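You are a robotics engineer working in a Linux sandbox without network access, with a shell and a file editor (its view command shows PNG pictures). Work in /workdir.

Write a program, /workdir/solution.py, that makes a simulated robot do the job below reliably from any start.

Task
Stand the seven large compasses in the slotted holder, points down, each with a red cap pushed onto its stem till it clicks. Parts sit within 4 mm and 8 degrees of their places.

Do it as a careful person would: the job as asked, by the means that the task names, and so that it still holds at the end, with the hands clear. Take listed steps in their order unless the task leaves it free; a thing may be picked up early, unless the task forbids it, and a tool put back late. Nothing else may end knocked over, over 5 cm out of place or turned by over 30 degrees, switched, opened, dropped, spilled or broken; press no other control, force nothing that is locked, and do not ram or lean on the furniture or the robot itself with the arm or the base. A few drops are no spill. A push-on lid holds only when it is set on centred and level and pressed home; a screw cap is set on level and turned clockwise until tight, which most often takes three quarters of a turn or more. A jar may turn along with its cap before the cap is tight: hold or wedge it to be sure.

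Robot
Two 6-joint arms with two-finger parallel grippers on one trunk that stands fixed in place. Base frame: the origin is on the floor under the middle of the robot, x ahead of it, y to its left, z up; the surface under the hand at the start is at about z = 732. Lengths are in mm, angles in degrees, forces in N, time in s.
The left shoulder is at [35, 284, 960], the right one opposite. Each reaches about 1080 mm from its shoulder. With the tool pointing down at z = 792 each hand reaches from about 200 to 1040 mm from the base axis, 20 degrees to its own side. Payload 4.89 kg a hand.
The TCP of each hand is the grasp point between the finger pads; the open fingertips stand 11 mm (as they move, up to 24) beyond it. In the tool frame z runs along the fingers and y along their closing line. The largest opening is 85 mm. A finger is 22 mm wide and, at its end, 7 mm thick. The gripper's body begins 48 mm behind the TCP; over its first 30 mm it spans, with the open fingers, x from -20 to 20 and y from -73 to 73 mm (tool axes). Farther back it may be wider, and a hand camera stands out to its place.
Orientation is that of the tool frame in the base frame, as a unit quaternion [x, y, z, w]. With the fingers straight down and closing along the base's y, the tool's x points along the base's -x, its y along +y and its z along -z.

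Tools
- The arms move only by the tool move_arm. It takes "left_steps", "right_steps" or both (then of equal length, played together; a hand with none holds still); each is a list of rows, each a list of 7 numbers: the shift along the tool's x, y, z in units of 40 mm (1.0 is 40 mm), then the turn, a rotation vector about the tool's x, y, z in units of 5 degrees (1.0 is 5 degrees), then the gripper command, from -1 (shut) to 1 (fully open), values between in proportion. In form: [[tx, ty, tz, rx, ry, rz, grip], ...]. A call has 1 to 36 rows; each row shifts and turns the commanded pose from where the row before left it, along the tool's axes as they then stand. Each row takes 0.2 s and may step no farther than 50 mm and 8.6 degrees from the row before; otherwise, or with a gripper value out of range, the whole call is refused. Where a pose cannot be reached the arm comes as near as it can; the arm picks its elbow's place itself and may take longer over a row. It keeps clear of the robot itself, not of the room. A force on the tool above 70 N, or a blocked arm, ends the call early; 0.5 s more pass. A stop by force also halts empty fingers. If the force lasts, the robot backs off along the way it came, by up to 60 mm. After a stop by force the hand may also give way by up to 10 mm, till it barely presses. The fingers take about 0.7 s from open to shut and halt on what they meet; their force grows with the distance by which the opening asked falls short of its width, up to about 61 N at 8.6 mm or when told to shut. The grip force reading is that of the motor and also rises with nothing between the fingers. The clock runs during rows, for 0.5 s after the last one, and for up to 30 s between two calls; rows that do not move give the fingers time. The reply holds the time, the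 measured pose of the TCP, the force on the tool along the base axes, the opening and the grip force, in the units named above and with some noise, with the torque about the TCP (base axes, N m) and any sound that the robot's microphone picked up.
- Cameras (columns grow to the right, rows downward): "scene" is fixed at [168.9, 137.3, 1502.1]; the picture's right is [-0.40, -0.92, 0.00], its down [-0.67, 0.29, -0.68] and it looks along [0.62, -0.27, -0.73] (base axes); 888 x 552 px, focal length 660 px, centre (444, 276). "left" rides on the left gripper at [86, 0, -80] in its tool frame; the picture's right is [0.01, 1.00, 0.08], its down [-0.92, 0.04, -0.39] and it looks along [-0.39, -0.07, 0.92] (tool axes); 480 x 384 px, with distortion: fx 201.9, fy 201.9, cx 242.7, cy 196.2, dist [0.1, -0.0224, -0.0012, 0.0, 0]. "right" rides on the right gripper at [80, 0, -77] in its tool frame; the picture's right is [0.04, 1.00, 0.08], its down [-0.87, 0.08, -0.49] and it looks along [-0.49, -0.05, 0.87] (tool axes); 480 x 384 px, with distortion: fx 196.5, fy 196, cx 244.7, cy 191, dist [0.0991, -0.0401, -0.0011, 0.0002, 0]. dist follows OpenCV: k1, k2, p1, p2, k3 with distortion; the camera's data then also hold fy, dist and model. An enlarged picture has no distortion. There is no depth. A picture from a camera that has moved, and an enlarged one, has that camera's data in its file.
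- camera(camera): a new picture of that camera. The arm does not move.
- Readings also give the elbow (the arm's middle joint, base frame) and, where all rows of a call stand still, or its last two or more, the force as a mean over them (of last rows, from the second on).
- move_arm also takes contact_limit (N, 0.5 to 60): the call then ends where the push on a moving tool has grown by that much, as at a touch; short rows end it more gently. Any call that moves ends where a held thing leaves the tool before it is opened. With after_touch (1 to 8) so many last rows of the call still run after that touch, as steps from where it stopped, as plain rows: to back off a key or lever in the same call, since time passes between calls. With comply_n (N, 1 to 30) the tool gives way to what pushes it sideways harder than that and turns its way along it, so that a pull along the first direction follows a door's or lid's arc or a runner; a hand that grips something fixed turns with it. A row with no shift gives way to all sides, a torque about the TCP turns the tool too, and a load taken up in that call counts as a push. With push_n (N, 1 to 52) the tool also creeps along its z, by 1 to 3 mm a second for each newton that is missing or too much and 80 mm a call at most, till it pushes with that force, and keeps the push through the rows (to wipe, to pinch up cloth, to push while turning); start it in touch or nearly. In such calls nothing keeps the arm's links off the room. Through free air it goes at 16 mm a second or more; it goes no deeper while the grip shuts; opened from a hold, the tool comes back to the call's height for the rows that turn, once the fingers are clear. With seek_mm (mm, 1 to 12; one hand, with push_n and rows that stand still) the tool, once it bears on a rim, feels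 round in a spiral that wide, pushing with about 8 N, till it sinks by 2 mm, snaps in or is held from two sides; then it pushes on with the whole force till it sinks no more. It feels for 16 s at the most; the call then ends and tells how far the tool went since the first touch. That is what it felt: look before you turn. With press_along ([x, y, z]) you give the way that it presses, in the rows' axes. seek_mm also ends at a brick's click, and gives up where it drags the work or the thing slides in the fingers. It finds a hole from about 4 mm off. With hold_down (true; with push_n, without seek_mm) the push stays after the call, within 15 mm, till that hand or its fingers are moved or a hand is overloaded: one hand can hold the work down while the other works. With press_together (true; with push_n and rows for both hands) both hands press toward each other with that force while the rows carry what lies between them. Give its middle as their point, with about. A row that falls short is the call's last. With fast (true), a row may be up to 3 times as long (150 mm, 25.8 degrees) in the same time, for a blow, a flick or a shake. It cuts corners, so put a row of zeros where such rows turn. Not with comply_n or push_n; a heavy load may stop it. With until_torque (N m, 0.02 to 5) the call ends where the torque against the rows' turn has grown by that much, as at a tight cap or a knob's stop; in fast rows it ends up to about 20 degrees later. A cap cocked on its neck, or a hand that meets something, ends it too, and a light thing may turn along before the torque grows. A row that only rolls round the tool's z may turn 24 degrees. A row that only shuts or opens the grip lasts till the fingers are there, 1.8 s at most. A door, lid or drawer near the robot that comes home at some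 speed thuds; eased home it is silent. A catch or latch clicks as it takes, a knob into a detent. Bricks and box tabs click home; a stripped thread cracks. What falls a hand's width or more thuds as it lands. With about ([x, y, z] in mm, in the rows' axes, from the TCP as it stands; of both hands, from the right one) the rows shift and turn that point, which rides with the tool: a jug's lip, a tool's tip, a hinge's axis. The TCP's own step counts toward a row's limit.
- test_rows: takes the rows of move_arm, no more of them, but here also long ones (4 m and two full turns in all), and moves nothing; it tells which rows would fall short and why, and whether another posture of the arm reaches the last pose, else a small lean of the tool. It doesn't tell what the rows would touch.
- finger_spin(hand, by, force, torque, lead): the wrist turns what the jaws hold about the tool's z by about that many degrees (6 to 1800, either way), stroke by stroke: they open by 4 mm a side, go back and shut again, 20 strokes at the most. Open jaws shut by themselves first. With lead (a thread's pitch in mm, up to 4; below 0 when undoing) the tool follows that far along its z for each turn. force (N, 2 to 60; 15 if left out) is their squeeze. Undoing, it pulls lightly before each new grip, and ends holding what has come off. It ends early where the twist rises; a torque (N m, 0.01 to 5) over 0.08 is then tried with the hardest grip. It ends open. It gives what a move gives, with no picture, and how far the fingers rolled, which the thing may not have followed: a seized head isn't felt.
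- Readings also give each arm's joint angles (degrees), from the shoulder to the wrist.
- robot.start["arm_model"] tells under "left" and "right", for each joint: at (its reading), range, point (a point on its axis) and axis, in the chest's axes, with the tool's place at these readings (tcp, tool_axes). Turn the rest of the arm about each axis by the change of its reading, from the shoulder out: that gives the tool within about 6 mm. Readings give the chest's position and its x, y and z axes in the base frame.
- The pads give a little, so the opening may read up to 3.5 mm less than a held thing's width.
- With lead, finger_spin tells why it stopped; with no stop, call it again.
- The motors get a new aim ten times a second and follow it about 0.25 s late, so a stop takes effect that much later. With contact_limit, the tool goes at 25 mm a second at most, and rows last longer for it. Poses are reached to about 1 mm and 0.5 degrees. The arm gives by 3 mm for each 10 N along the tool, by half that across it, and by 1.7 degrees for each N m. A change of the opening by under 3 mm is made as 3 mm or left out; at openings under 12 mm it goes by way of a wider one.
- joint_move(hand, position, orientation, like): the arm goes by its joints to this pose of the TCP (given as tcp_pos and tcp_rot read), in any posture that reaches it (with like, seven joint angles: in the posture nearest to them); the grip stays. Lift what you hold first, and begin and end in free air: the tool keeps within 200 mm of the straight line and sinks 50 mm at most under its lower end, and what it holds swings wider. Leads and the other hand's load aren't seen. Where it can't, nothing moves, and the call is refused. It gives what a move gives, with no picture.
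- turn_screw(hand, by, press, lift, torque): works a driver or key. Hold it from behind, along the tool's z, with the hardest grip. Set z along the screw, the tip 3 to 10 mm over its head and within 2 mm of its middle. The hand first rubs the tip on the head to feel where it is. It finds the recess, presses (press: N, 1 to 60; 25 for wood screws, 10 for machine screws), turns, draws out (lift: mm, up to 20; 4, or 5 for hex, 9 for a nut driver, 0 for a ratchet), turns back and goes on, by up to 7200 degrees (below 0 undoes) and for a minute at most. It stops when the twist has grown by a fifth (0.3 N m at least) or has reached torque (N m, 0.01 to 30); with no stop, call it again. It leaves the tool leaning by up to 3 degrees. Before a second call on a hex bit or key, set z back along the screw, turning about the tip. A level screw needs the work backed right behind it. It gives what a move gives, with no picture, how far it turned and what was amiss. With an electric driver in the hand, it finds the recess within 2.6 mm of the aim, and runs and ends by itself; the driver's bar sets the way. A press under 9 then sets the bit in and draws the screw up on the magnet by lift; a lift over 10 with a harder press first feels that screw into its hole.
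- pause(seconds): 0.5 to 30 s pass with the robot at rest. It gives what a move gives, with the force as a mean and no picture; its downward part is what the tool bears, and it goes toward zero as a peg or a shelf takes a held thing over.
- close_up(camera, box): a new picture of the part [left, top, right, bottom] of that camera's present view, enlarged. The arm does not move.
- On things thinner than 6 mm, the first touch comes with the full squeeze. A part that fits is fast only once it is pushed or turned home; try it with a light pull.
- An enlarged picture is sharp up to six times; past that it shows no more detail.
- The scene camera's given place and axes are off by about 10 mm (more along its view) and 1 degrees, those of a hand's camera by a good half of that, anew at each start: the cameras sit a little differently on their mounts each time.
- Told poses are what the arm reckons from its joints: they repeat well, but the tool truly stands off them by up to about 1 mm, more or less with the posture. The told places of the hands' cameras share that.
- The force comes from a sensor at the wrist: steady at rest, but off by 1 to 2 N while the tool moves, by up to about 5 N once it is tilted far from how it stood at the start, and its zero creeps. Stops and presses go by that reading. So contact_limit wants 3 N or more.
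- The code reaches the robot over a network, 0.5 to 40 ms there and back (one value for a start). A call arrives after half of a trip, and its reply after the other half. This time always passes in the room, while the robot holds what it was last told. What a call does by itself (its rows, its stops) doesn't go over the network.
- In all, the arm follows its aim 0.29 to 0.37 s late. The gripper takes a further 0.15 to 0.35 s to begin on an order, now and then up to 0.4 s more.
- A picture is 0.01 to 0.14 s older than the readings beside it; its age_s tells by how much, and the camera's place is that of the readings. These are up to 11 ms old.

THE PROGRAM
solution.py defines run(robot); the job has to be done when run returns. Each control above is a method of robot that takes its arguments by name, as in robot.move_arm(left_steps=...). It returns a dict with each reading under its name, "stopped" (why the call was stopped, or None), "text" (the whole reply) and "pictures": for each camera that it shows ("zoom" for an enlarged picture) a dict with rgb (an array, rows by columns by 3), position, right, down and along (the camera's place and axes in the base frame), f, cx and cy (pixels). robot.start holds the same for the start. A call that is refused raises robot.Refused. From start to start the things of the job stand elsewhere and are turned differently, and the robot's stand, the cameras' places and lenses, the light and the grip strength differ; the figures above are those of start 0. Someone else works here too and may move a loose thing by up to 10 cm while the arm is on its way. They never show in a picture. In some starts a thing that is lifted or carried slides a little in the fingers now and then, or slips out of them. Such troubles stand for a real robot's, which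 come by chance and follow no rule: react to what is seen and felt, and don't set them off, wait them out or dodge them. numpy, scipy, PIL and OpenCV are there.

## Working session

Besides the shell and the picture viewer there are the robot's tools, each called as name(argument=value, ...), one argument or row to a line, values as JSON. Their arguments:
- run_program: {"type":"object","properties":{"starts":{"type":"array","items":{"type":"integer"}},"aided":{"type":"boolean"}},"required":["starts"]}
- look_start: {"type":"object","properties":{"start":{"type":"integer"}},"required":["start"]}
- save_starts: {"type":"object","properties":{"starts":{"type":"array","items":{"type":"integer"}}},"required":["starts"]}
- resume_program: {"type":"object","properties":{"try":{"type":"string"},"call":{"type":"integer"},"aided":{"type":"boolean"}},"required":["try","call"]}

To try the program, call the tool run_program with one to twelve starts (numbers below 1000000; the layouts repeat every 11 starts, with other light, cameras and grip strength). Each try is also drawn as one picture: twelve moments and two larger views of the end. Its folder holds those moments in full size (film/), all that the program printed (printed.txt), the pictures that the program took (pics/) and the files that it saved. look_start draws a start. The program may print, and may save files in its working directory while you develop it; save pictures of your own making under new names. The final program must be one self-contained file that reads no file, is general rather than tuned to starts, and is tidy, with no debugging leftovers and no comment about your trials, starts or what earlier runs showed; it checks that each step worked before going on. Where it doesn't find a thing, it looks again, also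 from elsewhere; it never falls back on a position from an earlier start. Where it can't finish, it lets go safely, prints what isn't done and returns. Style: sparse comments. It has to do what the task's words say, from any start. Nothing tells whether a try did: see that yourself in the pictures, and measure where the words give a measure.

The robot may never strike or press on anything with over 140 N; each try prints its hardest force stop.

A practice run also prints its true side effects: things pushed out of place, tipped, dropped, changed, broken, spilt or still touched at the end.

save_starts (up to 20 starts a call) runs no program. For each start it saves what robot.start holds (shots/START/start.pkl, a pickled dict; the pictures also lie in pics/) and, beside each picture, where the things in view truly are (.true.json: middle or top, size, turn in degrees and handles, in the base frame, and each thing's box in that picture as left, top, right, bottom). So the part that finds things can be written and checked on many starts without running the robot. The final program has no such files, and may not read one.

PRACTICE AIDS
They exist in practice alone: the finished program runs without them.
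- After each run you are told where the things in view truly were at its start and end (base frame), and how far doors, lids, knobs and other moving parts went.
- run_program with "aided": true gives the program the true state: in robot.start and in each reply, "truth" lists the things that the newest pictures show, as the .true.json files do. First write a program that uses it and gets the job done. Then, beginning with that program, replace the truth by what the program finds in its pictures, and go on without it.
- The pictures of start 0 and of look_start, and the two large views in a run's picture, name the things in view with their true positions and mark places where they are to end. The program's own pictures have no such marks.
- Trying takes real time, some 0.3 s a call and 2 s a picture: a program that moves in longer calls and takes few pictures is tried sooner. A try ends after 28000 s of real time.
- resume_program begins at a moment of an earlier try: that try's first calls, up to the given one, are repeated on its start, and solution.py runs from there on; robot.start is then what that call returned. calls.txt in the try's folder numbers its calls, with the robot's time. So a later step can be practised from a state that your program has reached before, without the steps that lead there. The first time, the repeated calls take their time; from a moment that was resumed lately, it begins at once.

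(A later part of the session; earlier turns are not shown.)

View /tmp/m.png

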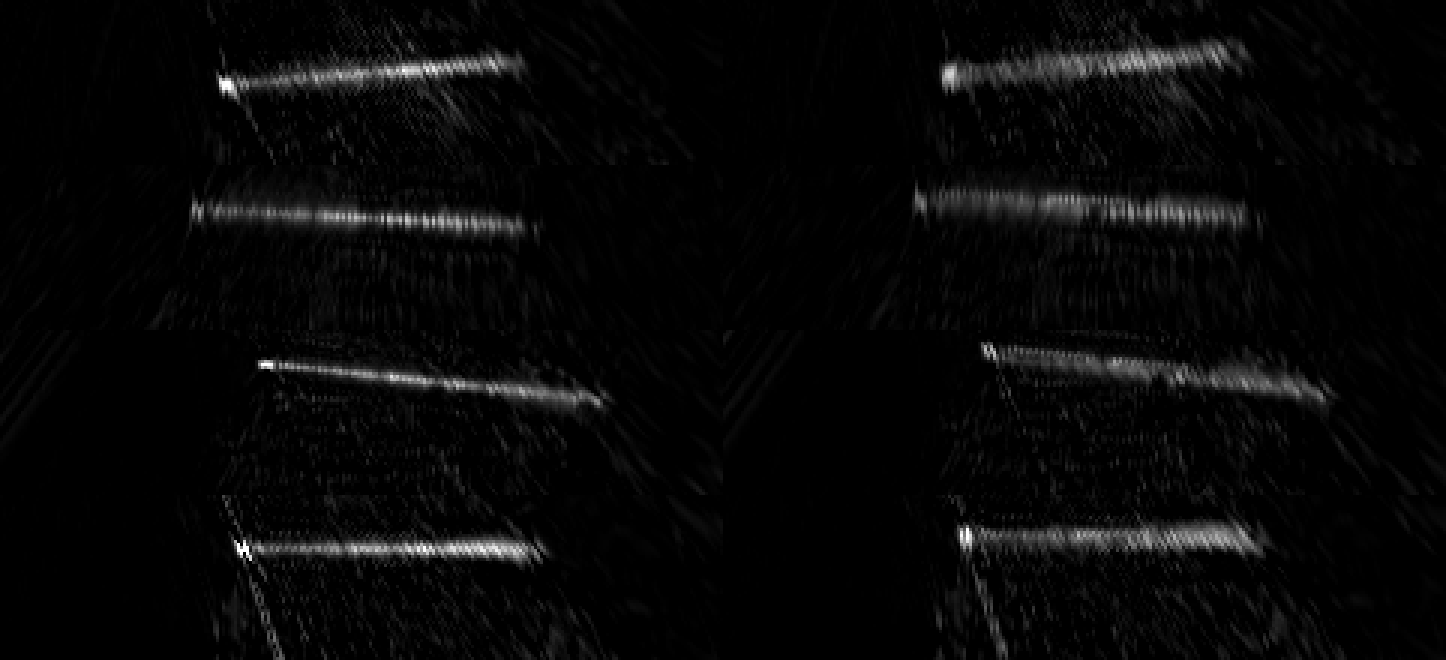

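```bash
cd /workdir && wc -l src/*.py dev/*.py && cat src/a_base.py src/b_view.py
```

```text
  175 src/a_base.py
  271 src/b_view.py
  248 src/c1_fit.py
  143 src/c2_room.py
  132 src/d_arm.py
  238 src/e_plan.py
  460 src/f_job.py
   52 dev/exp1.py
   11 dev/exp2.py
   10 dev/exp3.py
   22 dev/exp4.py
   32 dev/exp5.py
   29 dev/exp6.py
   61 dev/expbase.py
   53 dev/lib.py
   45 dev/log.py
   14 dev/mont.py
 1996 total
"""Stand seven compasses in the slotted holder and push a red cap onto each stem."""
import copy
import dataclasses
import functools
import itertools

import cv2
import numpy as np
from scipy import ndimage
from scipy.optimize import least_squares
from scipy.spatial.distance import cdist
from scipy.spatial.transform import Rotation

EX, EY, UP = np.eye(3)
COUNT = 7
OPEN = 85.0
TABLE_GUESS = 732.0
WORK_X, WORK_Y = (230, 1230), (-660, 660)
LEVEL = {"red": 5.0, "blue": 20.0}
AREA = {"red": (50, 330), "blue": (250, 1150)}
PITCH, HOLDER_HEIGHT = 45.0, 106.5
STEM_RADIUS, HEAD_LENGTH, COMPASS_LENGTH = 2.25, 61.0, 155.0
CAP_RADIUS, CAP_LENGTH = 4.5, 21.0
BOARD_HEIGHT, PEG_HEIGHT, LITTER_HEIGHT, UNSEEN_HEIGHT = 6.0, 11.0, 28.0, 300.0
# Where a hand's camera goes for an overview, on its own side: place, point looked at, turn of the picture.
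TOUR = (((500, 200, 460), (680, 100), 0), ((750, 150, 450), (850, 50), 0), ((820, 300, 430), (750, 50), -100),
        ((380, 20, 430), (750, 100), 20))
TRAVEL_GAP = 18.0
JOINT_REACH = np.array([15, 14, 9, 5, 4.5, 2.5])  # mm that the hand moves for a degree of each joint


# ---------------------------------------------------------------- geometry

def norm(v):
    return np.linalg.norm(v, axis=-1)


def unit(v):
    v = np.asarray(v, float)
    return v / np.maximum(norm(v), 1e-12)[..., None]


def flat(v):
    return np.asarray(v, float) * [1, 1, 0]


def heading(degrees, rise=0.0):
    a, e = np.radians([degrees, rise])
    return np.array([np.cos(a) * np.cos(e), np.sin(a) * np.cos(e), np.sin(e)])


def angle(a, b):
    return np.degrees(np.arccos(np.clip(np.sum(unit(a) * unit(b), -1), -1, 1)))


def pose(R=np.eye(3), p=(0, 0, 0)):
    T = np.eye(4)
    T[:3, :3], T[:3, 3] = R, p
    return T


def frame(p, z, x):
    """The pose at p with that z axis and its x axis as near to x as it can be."""
    z = unit(z)
    x = unit(x - z * (z @ x))
    return pose(np.column_stack([x, np.cross(z, x), z]), p)


def inv(T):
    return pose(T[:3, :3].T, -T[:3, :3].T @ T[:3, 3])


def apply(T, points):
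    return np.asarray(points, float) @ T[:3, :3].T + T[:3, 3]


def turn(axis, degrees):
    return pose(cv2.Rodrigues(np.radians(degrees) * np.asarray(axis, float))[0])


def twist(v):
    """The pose of a shift v[:3] (mm) and a rotation vector v[3:6] (degrees)."""
    return pose(cv2.Rodrigues(np.radians(np.asarray(v[3:6], float)))[0], v[:3])


def untwist(T):
    return np.r_[T[:3, 3], Rotation.from_matrix(T[:3, :3]).as_rotvec(degrees=True)]


def moved(T, shift):
    return pose(T[:3, :3], T[:3, 3] + shift)


def straight(A, B, mm, degrees):
    """Poses on the straight way from A (left out) to B."""
    v = untwist(inv(A) @ B)
    n = max(1, int(np.ceil(max(norm(v[:3]) / mm, norm(v[3:]) / degrees))))
    return [A @ twist(v * (i + 1) / n) for i in range(n)]


# ---------------------------------------------------------------- kinematics

class Chain:
    """Closed-form kinematics of one arm; the left one is the right one's mirror image."""

    def __init__(self, model, chest):
        p, axes = np.array(model["point"]), np.array(model["axis"])
        self.base = p[0] + chest
        self.mirror = np.array([1, np.sign(axes[0][2]), 1])
        self.shoulder = norm(p[1] - p[0])
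        self.upper = norm(np.cross(p[3] - p[1], axes[1]))
        self.fore = norm(np.cross(p[4] - p[3], axes[1]))
        self.side = abs((p[5] - p[0]) @ axes[1])
        self.link = abs((p[6] - p[5]) @ axes[5])
        self.tool = abs((model["tcp"] - p[5]) @ axes[6])
        self.limits = np.delete(np.array(model["range"]), 2, 0) + [6, -6]
        self.limits[2, 0] = 14
        self.limits[4] = 18, 158

    def _parts(self, q):
        q = np.radians(q)
        r = np.array([np.cos(q[0]), np.sin(q[0]), 0])
        n = np.array([-r[1], r[0], 0])
        elbow = self.upper * (UP * np.cos(q[1]) + r * np.sin(q[1]))
        wrist = elbow + self.fore * (UP * np.cos(q[1] + q[2]) + r * np.sin(q[1] + q[2]))
        phi = q[1] + q[2] - q[3]
        w = r * np.cos(phi) - UP * np.sin(phi)
        t = -UP * np.cos(phi) - r * np.sin(phi)
        z = t * np.sin(q[4]) + n * np.cos(q[4])
        y = n * np.sin(q[4]) - t * np.cos(q[4])
        return n, elbow, wrist, w, y * np.sin(q[5]) - w * np.cos(q[5]), z

    def forward(self, q):
        n, _, wrist, w, x, z = self._parts(q)
        p = wrist + self.side * n + self.link * w + self.tool * z
        return frame(self.base + p * self.mirror, z * self.mirror, x * self.mirror)

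    def solve(self, T):
        """Joint angles for the tool pose T with elbow and wrist bent as at the start, or None."""
        x, z = T[:3, 0] * self.mirror, T[:3, 2] * self.mirror
        centre = (T[:3, 3] - self.base) * self.mirror - self.tool * z
        reach = np.hypot(centre[0], centre[1])
        if reach < 2 * self.side:
            return None
        pan = np.arctan2(centre[1], centre[0]) - np.arcsin(self.side / reach)
        r = np.array([np.cos(pan), np.sin(pan), 0])
        n = np.array([-r[1], r[0], 0])
        bend = np.arccos(min(1.0, max(-1.0, n @ z)))
        phi = np.arctan2(-z @ r, -z[2])
        w = r * np.cos(phi) - UP * np.sin(phi)
        wrist = centre - self.link * w
        a, b = wrist @ r, wrist[2]
        cosine = (a * a + b * b - self.upper ** 2 - self.fore ** 2) / (2 * self.upper * self.fore)
        if abs(cosine) >= 1:
            return None
        elbow = np.arccos(cosine)
        lift = np.arctan2(a, b) - np.arctan2(self.fore * np.sin(elbow), self.upper + self.fore * cosine)
        y = n * np.sin(bend) + (UP * np.cos(phi) + r * np.sin(phi)) * np.cos(bend)
        q = np.degrees([pan, lift, elbow, lift + elbow - phi, bend, np.arctan2(x @ y, -x @ w)])
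        return q if self.slack(q) >= 0 else None

    def slack(self, q):
        return min((q - self.limits[:, 0]).min(), (self.limits[:, 1] - q).min())

    def balls(self, q):
        """Spheres (x, y, z, radius) that cover the arm up to the gripper."""
        n, elbow, wrist, w, _, z = self._parts(q)
        second = wrist + self.side * n
        centre = second + self.link * w
        links = [(self.shoulder * n, elbow + self.shoulder * n, 62, 9),
                 (elbow + self.shoulder * n, elbow, 64, 3), (elbow + 7 * n, wrist + 7 * n, 48, 11),
                 (wrist - 15 * n, second, 47, 5), (second - 25 * w, centre, 47, 4),
                 (centre - 25 * z, centre + 90 * z, 45, 4)]
        return np.vstack([np.c_[self.base + np.linspace(a, b, k) * self.mirror, np.full(k, radius)]
                          for a, b, radius, k in links])


# ---------------------------------------------------------------- pictures

class Camera:
    """What is learnt about a camera: the error of its told pose, and its colour cast."""

    def __init__(self, name):
        self.name, self.mount, self.white = name, np.eye(4), np.ones(3)


class View:
    def __init__(self, camera, picture):
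        self.camera = camera
        self.shift, self.slack = np.zeros(3), 0.7
        self.screens = []
        self.rgb = np.asarray(picture["rgb"], np.uint8)
        self.size = np.array(self.rgb.shape[1::-1])
        u, _, vt = np.linalg.svd(np.column_stack([picture[k] for k in ("right", "down", "along")]))
        self.told = pose(u @ vt, picture["position"])
        self.f = np.array([picture["f"], picture.get("fy", picture["f"])], float)
        self.centre = np.array([picture["cx"], picture["cy"]]) - 0.5
        self.dist = np.array(picture.get("dist", np.zeros(5)), float)

    @property
    def pose(self):
        return moved(self.told @ self.camera.mount, self.shift)

    @property
    def eye(self):
        return self.pose[:3, 3]

    def project(self, points, T=None):
        p = apply(inv(self.pose if T is None else T), points)
        xy = p[..., :2] / np.maximum(p[..., 2:], 1e-3)
        if self.dist.any():
            k1, k2, p1, p2, k3 = self.dist
            x, y = xy[..., 0], xy[..., 1]
            r2 = np.minimum(x * x + y * y, 3.0)
            gain = 1 + r2 * (k1 + r2 * (k2 + r2 * k3))
            xy = np.stack([x * gain + 2 * p1 * x * y + p2 * (r2 + 2 * x * x),
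                           y * gain + p1 * (r2 + 2 * y * y) + 2 * p2 * x * y], -1)
        return xy * self.f + self.centre

    def rays(self, pixels):
        pixels = np.asarray(pixels, float)
        p = np.ones(pixels.shape[:-1] + (3,))
        p[..., :2] = (pixels - self.centre) / self.f
        for _ in range(12 if self.dist.any() else 0):
            p[..., :2] += 0.8 * (pixels - self.project(p, np.eye(4))) / self.f
        return unit(p @ self.pose[:3, :3].T)

    def on_level(self, pixels, z):
        d = self.rays(pixels)
        return self.eye + d * (z - self.eye[2]) / np.minimum(d[..., 2:], -1e-3)

    def sees(self, points, border=0):
        uv = self.project(points)
        return np.all((uv >= border) & (uv <= self.size - 1 - border), -1)

    def hidden(self, points):
        return np.any([np.zeros(len(points), bool)] + [screen(self.eye, points) for screen in self.screens], 0)

    def scale(self, point):
        """Pixels per millimetre at that point."""
        return self.f[0] / np.maximum(apply(inv(self.pose), point)[..., 2], 1.0)

    def colour(self):
        return cv2.GaussianBlur((self.rgb / self.camera.white).astype(np.float32), (0, 0), 0.6)

    def tones(self):
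        r, g, b = np.moveaxis(self.colour, -1, 0)
        total = r + g + b + 30
        return {"red": np.minimum(r - g, r - 2 * g + b) / total,
                "blue": np.minimum(b - r, 2.5 * (b - g)) / total,
                "wood": np.minimum(r - b, 3 * (g - b)) / total,
                "light": np.log(total)}

    def blobs(self, tone):
        """Patches of that tone, each as an array of its pixels."""
        image = self.tones[tone]
        low, high = {"red": (0.12, 0.2), "blue": (0.09, 0.14)}[tone]
        labels, _ = ndimage.label(image > low)
        found = []
        for i, box in enumerate(ndimage.find_objects(labels)):
            mask = labels[box] == i + 1
            if mask.sum() >= 6 and image[box][mask].max() > high:
                mask &= image[box] > 0.4 * np.percentile(image[box][mask], 85)
                rows, columns = np.nonzero(ndimage.binary_fill_holes(mask))
                found.append(np.c_[columns + box[1].start, rows + box[0].start])
        return found

    def area(self, pixels, z):
        """The size in square millimetres of a patch that lies at height z."""
        middle = pixels.mean(0)
        ray = self.rays([middle, middle + [1, 0], middle + [0, 1]])
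        return len(pixels) * norm(np.cross(ray[1] - ray[0], ray[2] - ray[0])) * norm(self.on_level(middle, z) - self.eye) ** 2

    def spots(self, tone, z):
        """Middles of the whole patches that have the size of a cap (red) or a compass head (blue) at height z."""
        least, most = AREA[tone]
        whole = [p for p in self.blobs(tone) if p.min() > 0 and np.all(p.max(0) < self.size - 1)]
        return np.reshape([p.mean(0) for p in whole if self.rays(p.mean(0))[2] < -0.4 and least < self.area(p, z) < most], (-1, 2))

    def mask(self, tone, z):
        """The patches of that tone, but for those too large to be a few caps or heads."""
        mask = np.zeros(self.rgb.shape[:2], np.float32)
        for pixels in self.blobs(tone):
            mask[pixels[:, 1], pixels[:, 0]] = self.area(pixels, z) < 5 * AREA[tone][1]
        return mask


def sample(image, pixels):
    pixels = np.asarray(pixels, np.float32)
    grid = pixels.reshape(len(pixels), -1, 2)
    values = cv2.remap(image, grid, None, cv2.INTER_LINEAR, borderMode=cv2.BORDER_REPLICATE)
    return values.reshape(pixels.shape[:-1] + image.shape[2:])


def level_grid(z, step):
    x, y = np.meshgrid(np.arange(*WORK_X, step), np.arange(*WORK_Y, step), indexing="ij")
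    return np.stack([x, y, np.full(x.shape, z)], -1)


def in_work_area(p):
    return WORK_X[0] < p[0] < WORK_X[1] and WORK_Y[0] < p[1] < WORK_Y[1]


def balance(camera, views, table):
    """Take the table's colour as grey."""
    grid = level_grid(table, 15).reshape(-1, 3)
    colours = np.vstack([sample(v.rgb, v.project(grid[v.sees(grid)])) for v in views if v.sees(grid).any()]) + 1.0
    colours = colours[colours.sum(1) > 0.7 * np.median(colours.sum(1))]
    camera.white = np.median(colours / colours.mean(1, keepdims=True), 0)


# ---------------------------------------------------------------- calibration

def match_spots(views, table, slack, gate):
    """Group the spots of all views into tracks: (tone, [(view, pixel, place on its level), ...])."""
    seen = []
    for view in views:
        spots = [(tone, uv, view.on_level(uv, table + z)) for tone, z in LEVEL.items()
                 for uv in view.spots(tone, table + z)]
        seen.append((view, [s for s in spots if in_work_area(s[2])]))
    tracks = []
    for view, spots in seen:
        pairs = []
        if spots and tracks:
            places = np.array([np.median([p for _, _, p in t], 0) for _, t in tracks])
            weight = np.array([min(len(t), 3) for _, t in tracks])
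            gaps = places[None] - np.array([s[2] for s in spots])[:, None]
            gaps[np.array([[s[0] != tone for tone, _ in tracks] for s in spots])] = 1e4
            shift = max([np.zeros(3), *gaps[norm(gaps) < slack]], key=lambda s: (
                weight * np.exp(-(norm(gaps - s) / gate) ** 2)).max(1).sum() - norm(s) / 40)
            spots = [(tone, uv, p + shift) for tone, uv, p in spots]
            d = norm(gaps - shift)
            pairs = [(i, j) for i, j in enumerate(d.argmin(1)) if d[i, j] < gate and d[:, j].argmin() == i]
        for i, (tone, uv, p) in enumerate(spots):
            if i in dict(pairs):
                tracks[dict(pairs)[i]][1].append((view, uv, p))
            else:
                tracks.append((tone, [(view, uv, p)]))
    return [t for t in tracks if len(t[1]) >= 3]


def adjust(tracks, table):
    """Bundle adjustment of the cameras' mounts and the tracked points; gives the points and their misfit (mm)."""
    views = list(dict.fromkeys(v for _, t in tracks for v, _, _ in t))
    cameras = list(dict.fromkeys(v.camera for v in views))
    points = np.array([np.median([v.on_level(uv, p[2]) for v, uv, p in t], 0) for _, t in tracks])
    noise = np.array([1.2 if tone == "blue" else 0.4 for tone, _ in tracks])
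    levels, data = points[:, 2].copy(), []
    for view in views:
        index, pixels = zip(*[(j, uv) for j, (_, t) in enumerate(tracks) for v, uv, _ in t if v is view])
        data.append((view, cameras.index(view.camera), np.array(index), view.rays(pixels) @ view.pose[:3, :3]))
    spread = np.array([np.repeat([6, 0.6], 3) * (2 if c.name == "scene" else 1) for c in cameras])

    def misses(x):
        mounts, p = x[:spread.size].reshape(-1, 6), x[spread.size:].reshape(-1, 3)
        return np.vstack([np.cross(apply(inv(v.told @ twist(mounts[c])), p[j]), rays) for v, c, j, rays in data])

    index = np.concatenate([d[2] for d in data])
    x = np.r_[np.ravel([untwist(c.mount) for c in cameras]), points.ravel()]
    for tolerance in (30, 8, 4, 2.5, 2.5):
        weight = 1 / noise[index] / np.hypot(1, norm(misses(x)) / noise[index] / tolerance) ** 2
        x = least_squares(lambda x: np.r_[(misses(x) * weight[:, None]).ravel(), x[:spread.size] / spread.ravel(),
                                          (x[spread.size + 2::3] - levels) / 40], x, method="lm", xtol=1e-4).x
    for camera, mount in zip(cameras, x[:spread.size].reshape(-1, 6)):
        camera.mount = twist(mount)
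    misfit = norm(misses(x))
    return x[spread.size:].reshape(-1, 3), np.array([np.median(misfit[index == j]) for j in range(len(tracks))])


def calibrate(views, table):
    """Set the cameras' mounts from the caps and heads that several views share; gives the table's height."""
    for slack, gate in ((40, 12), (15, 9), (0, 7)):
        tracks = match_spots(views, table, slack, gate)
        if len(tracks) < 4:
            return None, []
        points, misfit = adjust(tracks, table)
        under = points[:, 2] - [LEVEL[tone] for tone, _ in tracks]
        good = (misfit < 3) & (abs(under - table) < 30)
        if good.sum() < 4:
            return None, []
        table = np.median(under[good])
    return table, [t for t, ok in zip(tracks, good) if ok]


def slot_map(view, z):
    """How much each pixel looks like a small dark opening in wood."""
    size = int(max(5, 13 * view.f[0] / max(view.eye[2] - z, 100))) | 1
    disc = cv2.getStructuringElement(cv2.MORPH_ELLIPSE, (size, size))
    dark = cv2.morphologyEx(view.tones["light"], cv2.MORPH_BLACKHAT, disc)
    wood = cv2.blur((view.tones["wood"] > 0.07).astype(np.float32), (size, size))
    return np.minimum(dark, 0.5) * np.clip(4 * wood - 2.6, 0, 1)


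def find_holder(views, table):
    """Rough pose of the row of slots, and how clearly it shows."""
    best = (0, None)
    steps = np.arange(2 * COUNT - 1) / 2 - (COUNT - 1) / 2
    maps = [slot_map(v, table + HOLDER_HEIGHT) for v in views]

    def evidence(points):
        return sum(sample(m, v.project(points)) * v.sees(points) for v, m in zip(views, maps)) / len(views)

    for z in table + HOLDER_HEIGHT + np.array([0, -4, 4, -8, 8]):
        grid = level_grid(z, 3)
        image = cv2.GaussianBlur(evidence(grid), (0, 0), 1.5)
        peak = (image == ndimage.maximum_filter(image, 7)) & (image > 0.01)
        peaks = grid[peak][np.argsort(-image[peak])[:120]]
        i, j = np.nonzero(np.triu(abs(norm(peaks[:, None] - peaks) / (COUNT - 1) / PITCH - 1) < 0.06))
        for a, b in zip(peaks[i], peaks[j]):
            along = (b - a) / (COUNT - 1)
            line = (a + b) / 2 + steps[:, None] * along
            across = np.cross(UP, unit(along))
            e = evidence(line[:, None, None] + np.outer([0, -10, 10], across)[:, None] + np.outer([-6, 0, 6], unit(along))).mean(-1)
            score = np.sort(e[::2, 0] - e[::2, 1:].max(1))[:4].mean() - e[1::2, 0].mean()
            if score > best[0]:
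                best = (score, frame((a + b) / 2, UP, along))
    return best


def find_leaflet(views, holder):
    """A box round the leaflet, which leans back behind the holder."""
    foot = holder @ pose(p=[0, -42, -HOLDER_HEIGHT]) @ turn(EX, 35)
    return foot, (-450, -200, 0), (450, 0, 350)


def agreed_spots(views, tone, room):
    """Points just over the table at which most of the views that see them show that tone, the likeliest first."""
    heights, radius, step = ((5, 11, 19), 11, 3) if tone == "red" else ((7, 19, 32, 48), 22, 5)
    masks = [v.mask(tone, room.table) for v in views]
    grid = np.array([level_grid(room.table + z, step) for z in heights])
    shape, grid = grid.shape[:-1], grid.reshape(-1, *grid.shape[2:])
    votes = np.array([sample(m, v.project(grid)) * v.sees(grid) for v, m in zip(views, masks)]).reshape(len(views), -1)
    grid = grid.reshape(-1, 3)
    likely = np.flatnonzero(votes.sum(0) > 1.3)
    shown = np.array([v.sees(grid[likely]) & ~v.hidden(grid[likely]) for v in views])
    agreement = np.zeros(len(grid))
    count = (votes[:, likely] * shown).sum(0)
    agreement[likely] = (count > 1.3) * count / (shown.sum(0) + 0.5)
    agreement = ndimage.gaussian_filter(agreement.reshape(shape), (0, 0.25 * radius / step, 0.25 * radius / step)).ravel()
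    spots = []
    for i in likely[np.argsort(-agreement[likely])]:
        if agreement[i] > 0.42 and all(norm(flat(grid[i] - s)) > radius for s in spots):
            spots.append(grid[i])
    return spots[:20]
```

```bash
cd /workdir && cat src/c1_fit.py src/c2_room.py
```

```text
# ---------------------------------------------------------------- shapes and their poses in pictures

def circle(z, radius, n=24):
    a = np.arange(n) * 2 * np.pi / n
    return np.c_[radius * np.cos(a), radius * np.sin(a), np.full(n, z)]


def section(z, a, b, cut=0.0, x=0.0):
    """The corners of a rectangle of half sides a and b with bevelled edges."""
    return np.array([(x + i * u, j * v, z) for i in (-1, 1) for j in (-1, 1) for u, v in ((a, b - cut), (a - cut, b))])


def part(tone, *sections):
    return tone, np.vstack(sections)


# A shape is a list of convex parts. A compass has its origin at the top of the stem and its points
# toward -z; a cap has its origin in the middle and its mouth toward -z.
HEAD = [part("blue", circle(0, STEM_RADIUS), circle(-18, STEM_RADIUS)),
        part("blue", circle(-18, STEM_RADIUS), section(-22, 5, 4.2, 2.2)),
        part("blue", section(-22, 5, 4.2, 2.2), section(-26, 8.7, 5.4, 2.2), section(-30, 10.6, 5.8, 2),
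             section(-41, 11, 5.8, 1.4), section(-60, 10, 5.8, 1), section(-HEAD_LENGTH, 9, 5, 1))]
TOP = HEAD[:2] + [part("blue", HEAD[2][1][:24])]
LEGS = [part("metal", section(-HEAD_LENGTH, 3.55, 2.3, 0.3, side * 4.25), section(-133, 2.2, 2.2, 0.3, side * 2.9))
        for side in (-1, 1)] + [part("metal", section(-133, 5.3, 2.6, 0.3), section(-145.5, 5.3, 2.6, 0.3))]
CAP = [part("red", circle(-CAP_LENGTH / 2, CAP_RADIUS), circle(CAP_LENGTH / 2, CAP_RADIUS))]
SLOT_X = (np.arange(COUNT) - (COUNT - 1) / 2) * PITCH
SLOTS = [part("dark", section(0, 9, 3.6, x=x)) for x in SLOT_X]


class Boxes:
    """Boxes, each given as a pose and its low and high corners."""

    def __init__(self, boxes):
        self.R = np.reshape([T[:3, :3] for T, _, _ in boxes], (-1, 3, 3))
        self.middle = np.reshape([apply(T, np.add(lo, hi) / 2) for T, lo, hi in boxes], (-1, 1, 3))
        self.half = np.reshape([np.abs(np.subtract(hi, lo)) / 2 for _, lo, hi in boxes], (-1, 1, 3))

    def distance(self, balls):
        """The gap between each box and the nearest of the spheres."""
        d = np.abs((balls[:, :3] - self.middle) @ self.R) - self.half
        return (norm(np.maximum(d, 0)) + np.minimum(d.max(-1), 0) - balls[:, 3]).min(1)

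    def hide(self, eye, points):
        a, b = (eye - self.middle) @ self.R, (points - self.middle) @ self.R
        d = np.where(np.abs(b - a) < 1e-9, 1e-9, b - a)
        t0, t1 = (-self.half - a) / d, (self.half - a) / d
        enter, leave = np.minimum(t0, t1).max(-1), np.maximum(t0, t1).min(-1)
        return np.any((enter < leave) & (enter < 1) & (leave > 0), 0)


def hull(pixels):
    return cv2.convexHull(np.float32(pixels), returnPoints=False).ravel()


def outline(shape, T, view):
    """Visible points of the shape's outline (in its own frame), their outward normals in the picture, their tones."""
    points, normals, owners, polygons = [], [], [], []
    for k, (_, corners) in enumerate(shape):
        uv = view.project(apply(T, corners))
        ring = hull(uv)
        ring = np.r_[ring, ring[0]]
        side = np.diff(uv[ring], axis=0)
        out = unit(side)[:, ::-1] * [1, -1]
        run = np.r_[0, np.cumsum(norm(side))]
        at = np.linspace(0, run[-1], int(np.clip(run[-1] / 3, 4, 200)), endpoint=False)
        points.append(np.column_stack([np.interp(at, run, c) for c in corners[ring].T]))
        normals.append(out[np.minimum(np.searchsorted(run, at, "right"), len(out)) - 1])
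        owners.append(np.full(len(at), k))
        polygons.append((out, np.sum(out * uv[ring[:-1]], 1)))
    points, normals, owners = np.vstack(points), np.vstack(normals), np.concatenate(owners)
    world = apply(T, points)
    uv = view.project(world)
    keep = view.sees(world, 5) & ~view.hidden(world)
    for k, (out, limit) in enumerate(polygons):
        keep &= (owners == k) | (((uv + 2 * normals) @ out.T - limit).max(1) > 0)
    return points[keep], normals[keep], np.array([tone for tone, _ in shape])[owners[keep]]


def edge_profiles(view, uv, normals, tones, reach):
    """Along each normal, at whole pixels from -reach to reach: the colour's slope, and whether the tones suit."""
    grid = uv[:, None] + np.arange(-reach - 3, reach + 4)[:, None] * normals[:, None]
    aside = normals[:, None, ::-1] * [1.2, -1.2]
    colour = sum(sample(view.colour, grid + k * aside) for k in (-1, 0, 1)) / 3
    slope = norm(colour[:, 4:-2] - colour[:, 2:-4])
    suits = np.ones(slope.shape)
    for tone in set(tones) - {"metal"}:
        rows = tones == tone
        t = sample(view.tones["light" if tone == "dark" else tone], grid[rows])
        inner, outer = t[:, :-6], t[:, 6:]
        if tone == "dark":
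            suits[rows] = np.clip((t[:, 5:-1] - t[:, 1:-5]) / 0.15, 0, 1)
        else:
            suits[rows] = np.clip(inner / 0.05 - 1, 0, 1) * np.clip((0.7 * inner - outer) / 0.07, 0, 1)
    return slope, suits


def edge_planes(shape, T, view, reach):
    """Outline points with an edge within reach (mm), the normals of those edges' planes of sight, and how many sought."""
    points, normals, tones = outline(shape, T, view)
    if not len(points):
        return points, points, 0
    uv = view.project(apply(T, points))
    n = int(np.clip(reach * view.scale(apply(T, points.mean(0))), 2, 60)) + 1
    slope, suits = edge_profiles(view, uv, normals, tones, n)
    before, here, after = slope[:, :-2], slope[:, 1:-1], slope[:, 2:]
    steps = np.arange(1 - n, n)
    score = (here >= before) * (here > after) * here / (here + 25) * suits[:, 1:-1]
    best = np.arange(len(uv)), (score * np.exp(-0.7 * (steps / n) ** 2)).argmax(1)
    offset = steps[best[1]] + 0.5 * (after - before)[best] / np.maximum((2 * here - before - after)[best], 1e-6)
    found = score[best] > 0.14
    uv, normals = (uv + offset[:, None] * normals)[found], normals[found]
    return points[found], unit(np.cross(view.rays(uv), view.rays(uv + normals[:, ::-1] * [1, -1]))), len(found)


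def fit(shape, T, views, spread, reach=2.5):
    """Draw the pose T onto the edges in the views, each of which may shift by about its slack.

    spread is how far the pose may be off (mm and degrees, in its own axes). Gives the pose and,
    for each view, the share of the outline that lies on an edge (nan if too little of it shows).
    """
    first, size = T, 6 + 3 * len(views)
    stiffness = 1 / np.r_[spread, np.repeat([v.slack for v in views], 3)] ** 2
    start = np.ravel([v.shift for v in views])
    for step in (1, 0.7, 0.4, 0.2, 0.1):
        edges = [edge_planes(shape, T, view, reach * step) for view in views]
        for _ in range(4):
            A = np.diag(stiffness)
            b = -stiffness * np.r_[untwist(inv(first) @ T), np.ravel([v.shift for v in views]) - start]
            shares = []
            for k, (view, (points, planes, sought)) in enumerate(zip(views, edges)):
                world = apply(T, points)
                miss = np.sum(planes * (world - view.eye), 1)
                grain = np.maximum(0.8 / view.scale(world), 0.12)
                weight = 1 / (2 * grain) ** 2 / (1 + (miss / np.maximum(1.5 * grain, reach * step / 2)) ** 2) ** 2
                J = np.zeros((len(points), size))
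                J[:, :3] = planes @ T[:3, :3]
                J[:, 3:6] = np.radians(np.cross(points, J[:, :3]))
                J[:, 6 + 3 * k:9 + 3 * k] = -planes
                A += J.T @ (J * weight[:, None])
                b -= J.T @ (miss * weight)
                shares.append(np.sum(np.abs(miss) < 2.5 * grain) / sought if sought >= 12 else np.nan)
            x = np.linalg.solve(A, b)
            T = T @ twist(x[:6])
            for view, shift in zip(views, x[6:].reshape(-1, 3)):
                view.shift = view.shift + shift
    return T, np.array(shares)


def silhouette(shape, T, view, shrink, size, origin=(0, 0)):
    mask = np.zeros(size, np.uint8)
    for _, corners in shape:
        uv = (view.project(apply(T, corners)) + 0.5) * shrink - 0.5 - origin
        cv2.fillConvexPoly(mask, np.int32(np.clip(uv[hull(uv)], -4000, 4000) * 16), 1, shift=4)
    return mask


def search(shape, guesses, view, radius, taken=()):
    """Slide the silhouette of each guessed pose over the view's patches of its tone, by up to radius (mm).

    Gives for each guess how well it covers them (1 at best) and the pixel at which its middle then lies.
    """
    tone, corners = shape[0][0], np.vstack([c for _, c in shape])
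    middle = shape[-1][1].mean(0)
    scale = view.scale(apply(guesses[0], middle))
    shrink = min(1.0, 2.0 / scale)
    image = np.clip((view.tones[tone] - 0.07) / 0.08, 0, 1)
    image = cv2.resize(image, None, fx=shrink, fy=shrink, interpolation=cv2.INTER_AREA)
    for T in taken:
        image[silhouette(shape, T, view, shrink, image.shape) > 0] = 0
    n = int(radius * scale * shrink) + 1
    scores, pixels = [], []
    for T in guesses:
        uv = view.project(apply(T, corners)) * shrink
        origin = np.floor(uv.min(0)) - 5
        width, height = np.int32(np.minimum(uv.max(0) - origin + 6, 400))
        inside = silhouette(shape, T, view, shrink, (height, width), origin)
        rim = cv2.dilate(inside, np.ones((7, 7), np.uint8)) - inside
        window = cv2.warpAffine(image, np.c_[np.eye(2), n - origin], (width + 2 * n, height + 2 * n))
        match = cv2.matchTemplate(window, np.float32(inside - 0.5 * rim) / inside.sum(dtype=np.float32), cv2.TM_CCORR)
        _, score, _, at = cv2.minMaxLoc(match)
        scores.append(score)
        pixels.append(view.project(apply(T, middle)) + (np.array(at) - n) / shrink)
    return np.array(scores), np.array(pixels)


def locate(shape, guesses, views, radius, spread, taken=()):
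    """The guess that covers the patches best in all views, moved to where their lines of sight meet."""
    results = [search(shape, guesses, view, radius, taken) for view in views]
    best = np.argmax(sum(scores for scores, _ in results))
    middle = apply(guesses[best], shape[-1][1].mean(0))
    A, b = np.diag(1 / np.square(spread)), np.zeros(3)
    for view, (scores, pixels) in zip(views, results):
        ray = view.rays(pixels[best])
        across = (np.eye(3) - np.outer(ray, ray)) * max(scores[best] - 0.3, 0) ** 2
        A, b = A + across, b + across @ (view.eye - middle)
    return moved(guesses[best], np.linalg.solve(A, b)), np.array([scores[best] for scores, _ in results])


def anchor(shape, T, view, radius):
    """Shift the view so that the shape at T lies on its patch; gives how well it covers it."""
    (score,), (pixel,) = search(shape, [T], view, radius)
    ray, to = view.rays(pixel), apply(T, shape[-1][1].mean(0)) - view.eye
    view.shift = view.shift + (to - ray * (ray @ to)) * (score > 0.3)
    return score


def uncertainty(lines):
    """How loosely lines of sight, each as long as its view is sharp, fix a point in the level plane."""
    return np.trace(np.linalg.inv(sum(np.eye(3) * (r @ r) - np.outer(r, r) for r in lines) + 1e-4 * np.eye(3))[:2, :2])


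def swing_legs(T, views):
    """Tilt a compass about its head to where its legs lie on the most edges."""
    pivot = pose(p=[0, 0, -40])
    tilts = np.array([(a, b, 0) for a in np.arange(-2.5, 2.6, 0.1) for b in np.arange(-2.5, 2.6, 0.1)])
    score = -0.01 * norm(tilts) ** 2
    for view in views:
        points, normals, tones = outline(LEGS, T, view)
        if len(points) >= 12:
            uv = view.project(apply(T, points))
            slope, _ = edge_profiles(view, uv, normals, tones, 40)
            rate = [np.sum((view.project(apply(T @ pivot @ turn(axis, 1) @ inv(pivot), points)) - uv) * normals, 1)
                    for axis in (EX, EY)]
            at = np.int32(np.clip(np.round(tilts[:, :2] @ rate) + 40, 0, 80))
            score += (slope / (slope + 15))[np.arange(len(uv)), at].mean(1)
    return T @ pivot @ turn(tilts[score.argmax()], 1) @ inv(pivot)


def fit_compass(T, views, spread, reach=2.5):
    T, shares = fit(HEAD, T, views, spread, reach)
    if not np.any(shares > 0.4):
        return T, shares
    return fit(HEAD + LEGS, swing_legs(T, views), views, spread, 0.7)


def mouth_evidence(T, view):
    """Which end of a cap the view faces (-1: the one taken for the mouth), how squarely, and how dark a hole it shows."""
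    facing = unit(view.eye - T[:3, 3]) @ T[:3, 2]
    end = np.sign(facing)
    rings = apply(T, [circle(end * CAP_LENGTH / 2, r) for r in (1.0, 3.4)])
    if not view.sees(rings, 2).all() or view.hidden(rings[1]).any():
        return end, 0.0, 0.0
    shifts = np.array(list(itertools.product(np.linspace(-1.2, 1.2, 9), repeat=2))) * view.scale(T[:3, 3])
    light = np.log(sample(view.colour[..., 0], view.project(rings) + shifts[:, None, None]) + 10)
    return end, abs(facing), np.max(np.percentile(light[:, 1], 12, axis=1) - light[:, 0].mean(1))


# ---------------------------------------------------------------- clearance and paths

def fingertip(opening):
    """How far the fingertips stand beyond the TCP; the fingers swing on parallel links."""
    return np.sqrt(57.0 ** 2 - (opening / 2 - 6.3) ** 2) - 33.0


def row_of_balls(a, b, radius, count):
    return np.c_[np.linspace(a, b, count), np.full(count, radius)]


def place_balls(T, balls):
    return np.c_[apply(T, balls[:, :3]), balls[:, 3]]


@functools.lru_cache(None)
def hand_balls(opening):
    """Spheres that cover the fingers, and the rest of the gripper with its camera, in the tool frame."""
    tip, y = fingertip(opening), opening / 2
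    fingers = [row_of_balls((x, s * (y + out), tip - back), (x, s * (y + out), tip - 36), radius, 6)
               for s in (-1, 1) for x, out, back, radius in ((-6.5, 4, 4, 5), (6.5, 4, 4, 5), (0, 8, 9, 7))]
    body = [row_of_balls((0, 0, -110), (0, 0, -140), 40, 2), row_of_balls((45, 0, -122), (65, 0, -112), 11, 2),
            row_of_balls((85, 0, -96), (85, 0, -96), 28, 1)]
    for s in (-1, 1):
        body += [row_of_balls((0, s * (y + 16), tip - 50), (0, s * 56, -82), 16, 5),
                 row_of_balls((0, s * 15, -78), (0, s * 25, -90), 29, 2),
                 row_of_balls((-41, s * 10, -90), (-41, s * 10, -120), 18, 3)]
        body += [row_of_balls((x, s * (y + 9), tip - 48), (x, s * 13, -70), 10, 5) for x in (-11, 11)]
    return np.vstack(fingers), np.vstack(body)


def finger_boxes(T, opening):
    tip, y = fingertip(opening), opening / 2
    return [(T, (-x, s * (y - 1.2), tip - 45), (x, s * (y + out), tip - back))
            for s in (-1, 1) for x, out, back in ((12, 8.5, 2), (9, 8.5, -1), (8.5, 15, 4))]


def pads_middle(view, opening):
    """Where along the tool's y a hand's own view shows the middle between its pads, by their mirror symmetry."""
    step, y = 0.05, np.arange(-400, 401) * 0.05
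    grid = np.stack(np.broadcast_arrays(11.0, y, fingertip(opening) - np.arange(5, 13, 0.2)[:, None]), -1)
    light = np.log(sample(view.colour[..., 1], view.project(apply(view.tool, grid), view.told @ view.camera.mount)).mean(0) + 8)
    slope = np.tanh(30 * ndimage.gaussian_filter1d(light, 4, order=1))
    out, middles = np.arange(int((opening / 2 - 0.2) / step), int((opening / 2 + 7) / step)), np.arange(330, 471)
    return y[middles[np.argmin((slope[middles[:, None] + out] * slope[middles[:, None] - out]).sum(1))]]


def ball_gap(a, b):
    return (cdist(a[:, :3], b[:, :3]) - a[:, 3:] - b[:, 3]).min()


def balls_hide(balls, eye, points):
    way = points - eye
    to = balls[:, :3] - eye
    t = np.clip(to @ way.T / np.sum(way * way, 1), 0, 1)
    return np.any(norm(to[:, None] - t[..., None] * way) < balls[:, 3:], 0)


class Room:
    """What the arms have to keep clear of. The holder's frame lies on its top, with y toward the front."""

    def __init__(self):
        self.table, self.holder, self.litter = TABLE_GUESS, None, UNSEEN_HEIGHT
        self.solid = self.scenery = self.pegs = Boxes([])
        self.filled = np.zeros(COUNT, bool)

    def furnish(self, holder, leaflet):
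        self.holder, self.table, self.litter = holder, holder[2, 3] - HOLDER_HEIGHT, LITTER_HEIGHT
        wood = [(holder, (-170, -16, -26), (170, 16, -0.5))]
        wood += [(holder, (s * 152, -16, -HOLDER_HEIGHT), (s * 170, 16, -20)) for s in (-1, 1)]
        wall = (holder, (-500, -900, -200), (500, -280, 900))
        self.scenery = Boxes(wood + [leaflet])
        self.solid = Boxes(wood + [leaflet, wall])
        self.pegs = Boxes([(holder, (x - 11, -6, 0), (x + 11, 6, HEAD_LENGTH + 5)) for x in SLOT_X])

    def seat(self, slot):
        """The pose of a compass that stands in this slot."""
        return self.holder @ pose(p=[SLOT_X[slot], 0, HEAD_LENGTH])

    def standing(self, but=None):
        """The compasses that stand in the holder, but for the one in that slot."""
        return Boxes([(self.seat(slot), *box) for slot in np.flatnonzero(self.filled) if slot != but
                      for box in (((-11, -6, -HEAD_LENGTH), (11, 6, -22)), ((-6, -6, -22), (6, 6, 8)))])

    def gaps(self, arm, q, opening, load=None, low=False):
        """The gap between the arm and the room, and those to the places of the standing compasses.

        With low, the fingers may go down among the things on the table.
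        """
        T = arm.chain.forward(q)
        links = arm.chain.balls(q)
        fingers, body = (place_balls(T, balls) for balls in hand_balls(opening))
        if load is not None:
            fingers = np.vstack([fingers, place_balls(T, load)])
        whole = np.vstack([links + [0, 0, 0, 8], body, fingers])
        high = whole[:-len(fingers)] if low else whole
        gap = min((high[:, 2] - high[:, 3])[12:].min() - self.table - self.litter, (body[:, 0] - body[:, 3]).min() - 170,
                  ball_gap(whole[len(links):], links[:22]) - 8, *self.solid.distance(whole[3:]))
        return gap, self.pegs.distance(whole)

    def gap(self, arm, q, opening, load=None, low=False):
        gap, pegs = self.gaps(arm, q, opening, load, low)
        return min([gap, *pegs[self.filled[:len(pegs)]]])

    def route(self, arm, goal, other):
        """Joint waypoints to the pose goal, clear of the room and of the spheres other; None if there are none."""
        start, end = arm.joints, arm.chain.solve(goal)
        if end is None:
            return None

        def gap(q):
            return min(self.gap(arm, q, arm.span, arm.load), ball_gap(arm.balls(q), other) - 25)

        spare = gap(start), gap(end)
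        if spare[1] < -1:
            return None

        def clear(a, b):
            line = np.linspace(a, b, int(np.abs((b - a) * JOINT_REACH).sum() / 12) + 2)[1:]
            for q in (*line[::-5], *line):
                near = [g - 1.5 + np.abs((q - e) * JOINT_REACH).max() / 8 for g, e in zip(spare, (start, end))]
                if gap(q) < min(TRAVEL_GAP, *near):
                    return False
            return True

        def raised(T, shift):
            return arm.chain.solve(moved(T, shift))

        here = arm.pose
        ways = [[]]
        for height in (40, 90, 160, 250):
            for back in (0, 0.4):
                a, b = (raised(T, height * (UP - back * unit(flat(T[:3, 3] - arm.chain.base)))) for T in (here, goal))
                ways += [[a], [b], [a, b], [a, arm.home_joints, b]]
        random = np.random.default_rng(0)
        ways += [[(start + end) / 2 + random.normal(0, [12, 15, 20, 30, 25, 30]) - [0, 12, 0, 0, 0, 0]] for _ in range(60)]
        ways = [[start, *way, end] for way in ways if all(q is not None and arm.chain.slack(q) >= 0 for q in way)]
        for way in sorted(ways, key=lambda way: norm(np.diff(way, axis=0) * JOINT_REACH).sum()):
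            if all(clear(a, b) for a, b in zip(way, way[1:])):
                return way
        return None
```

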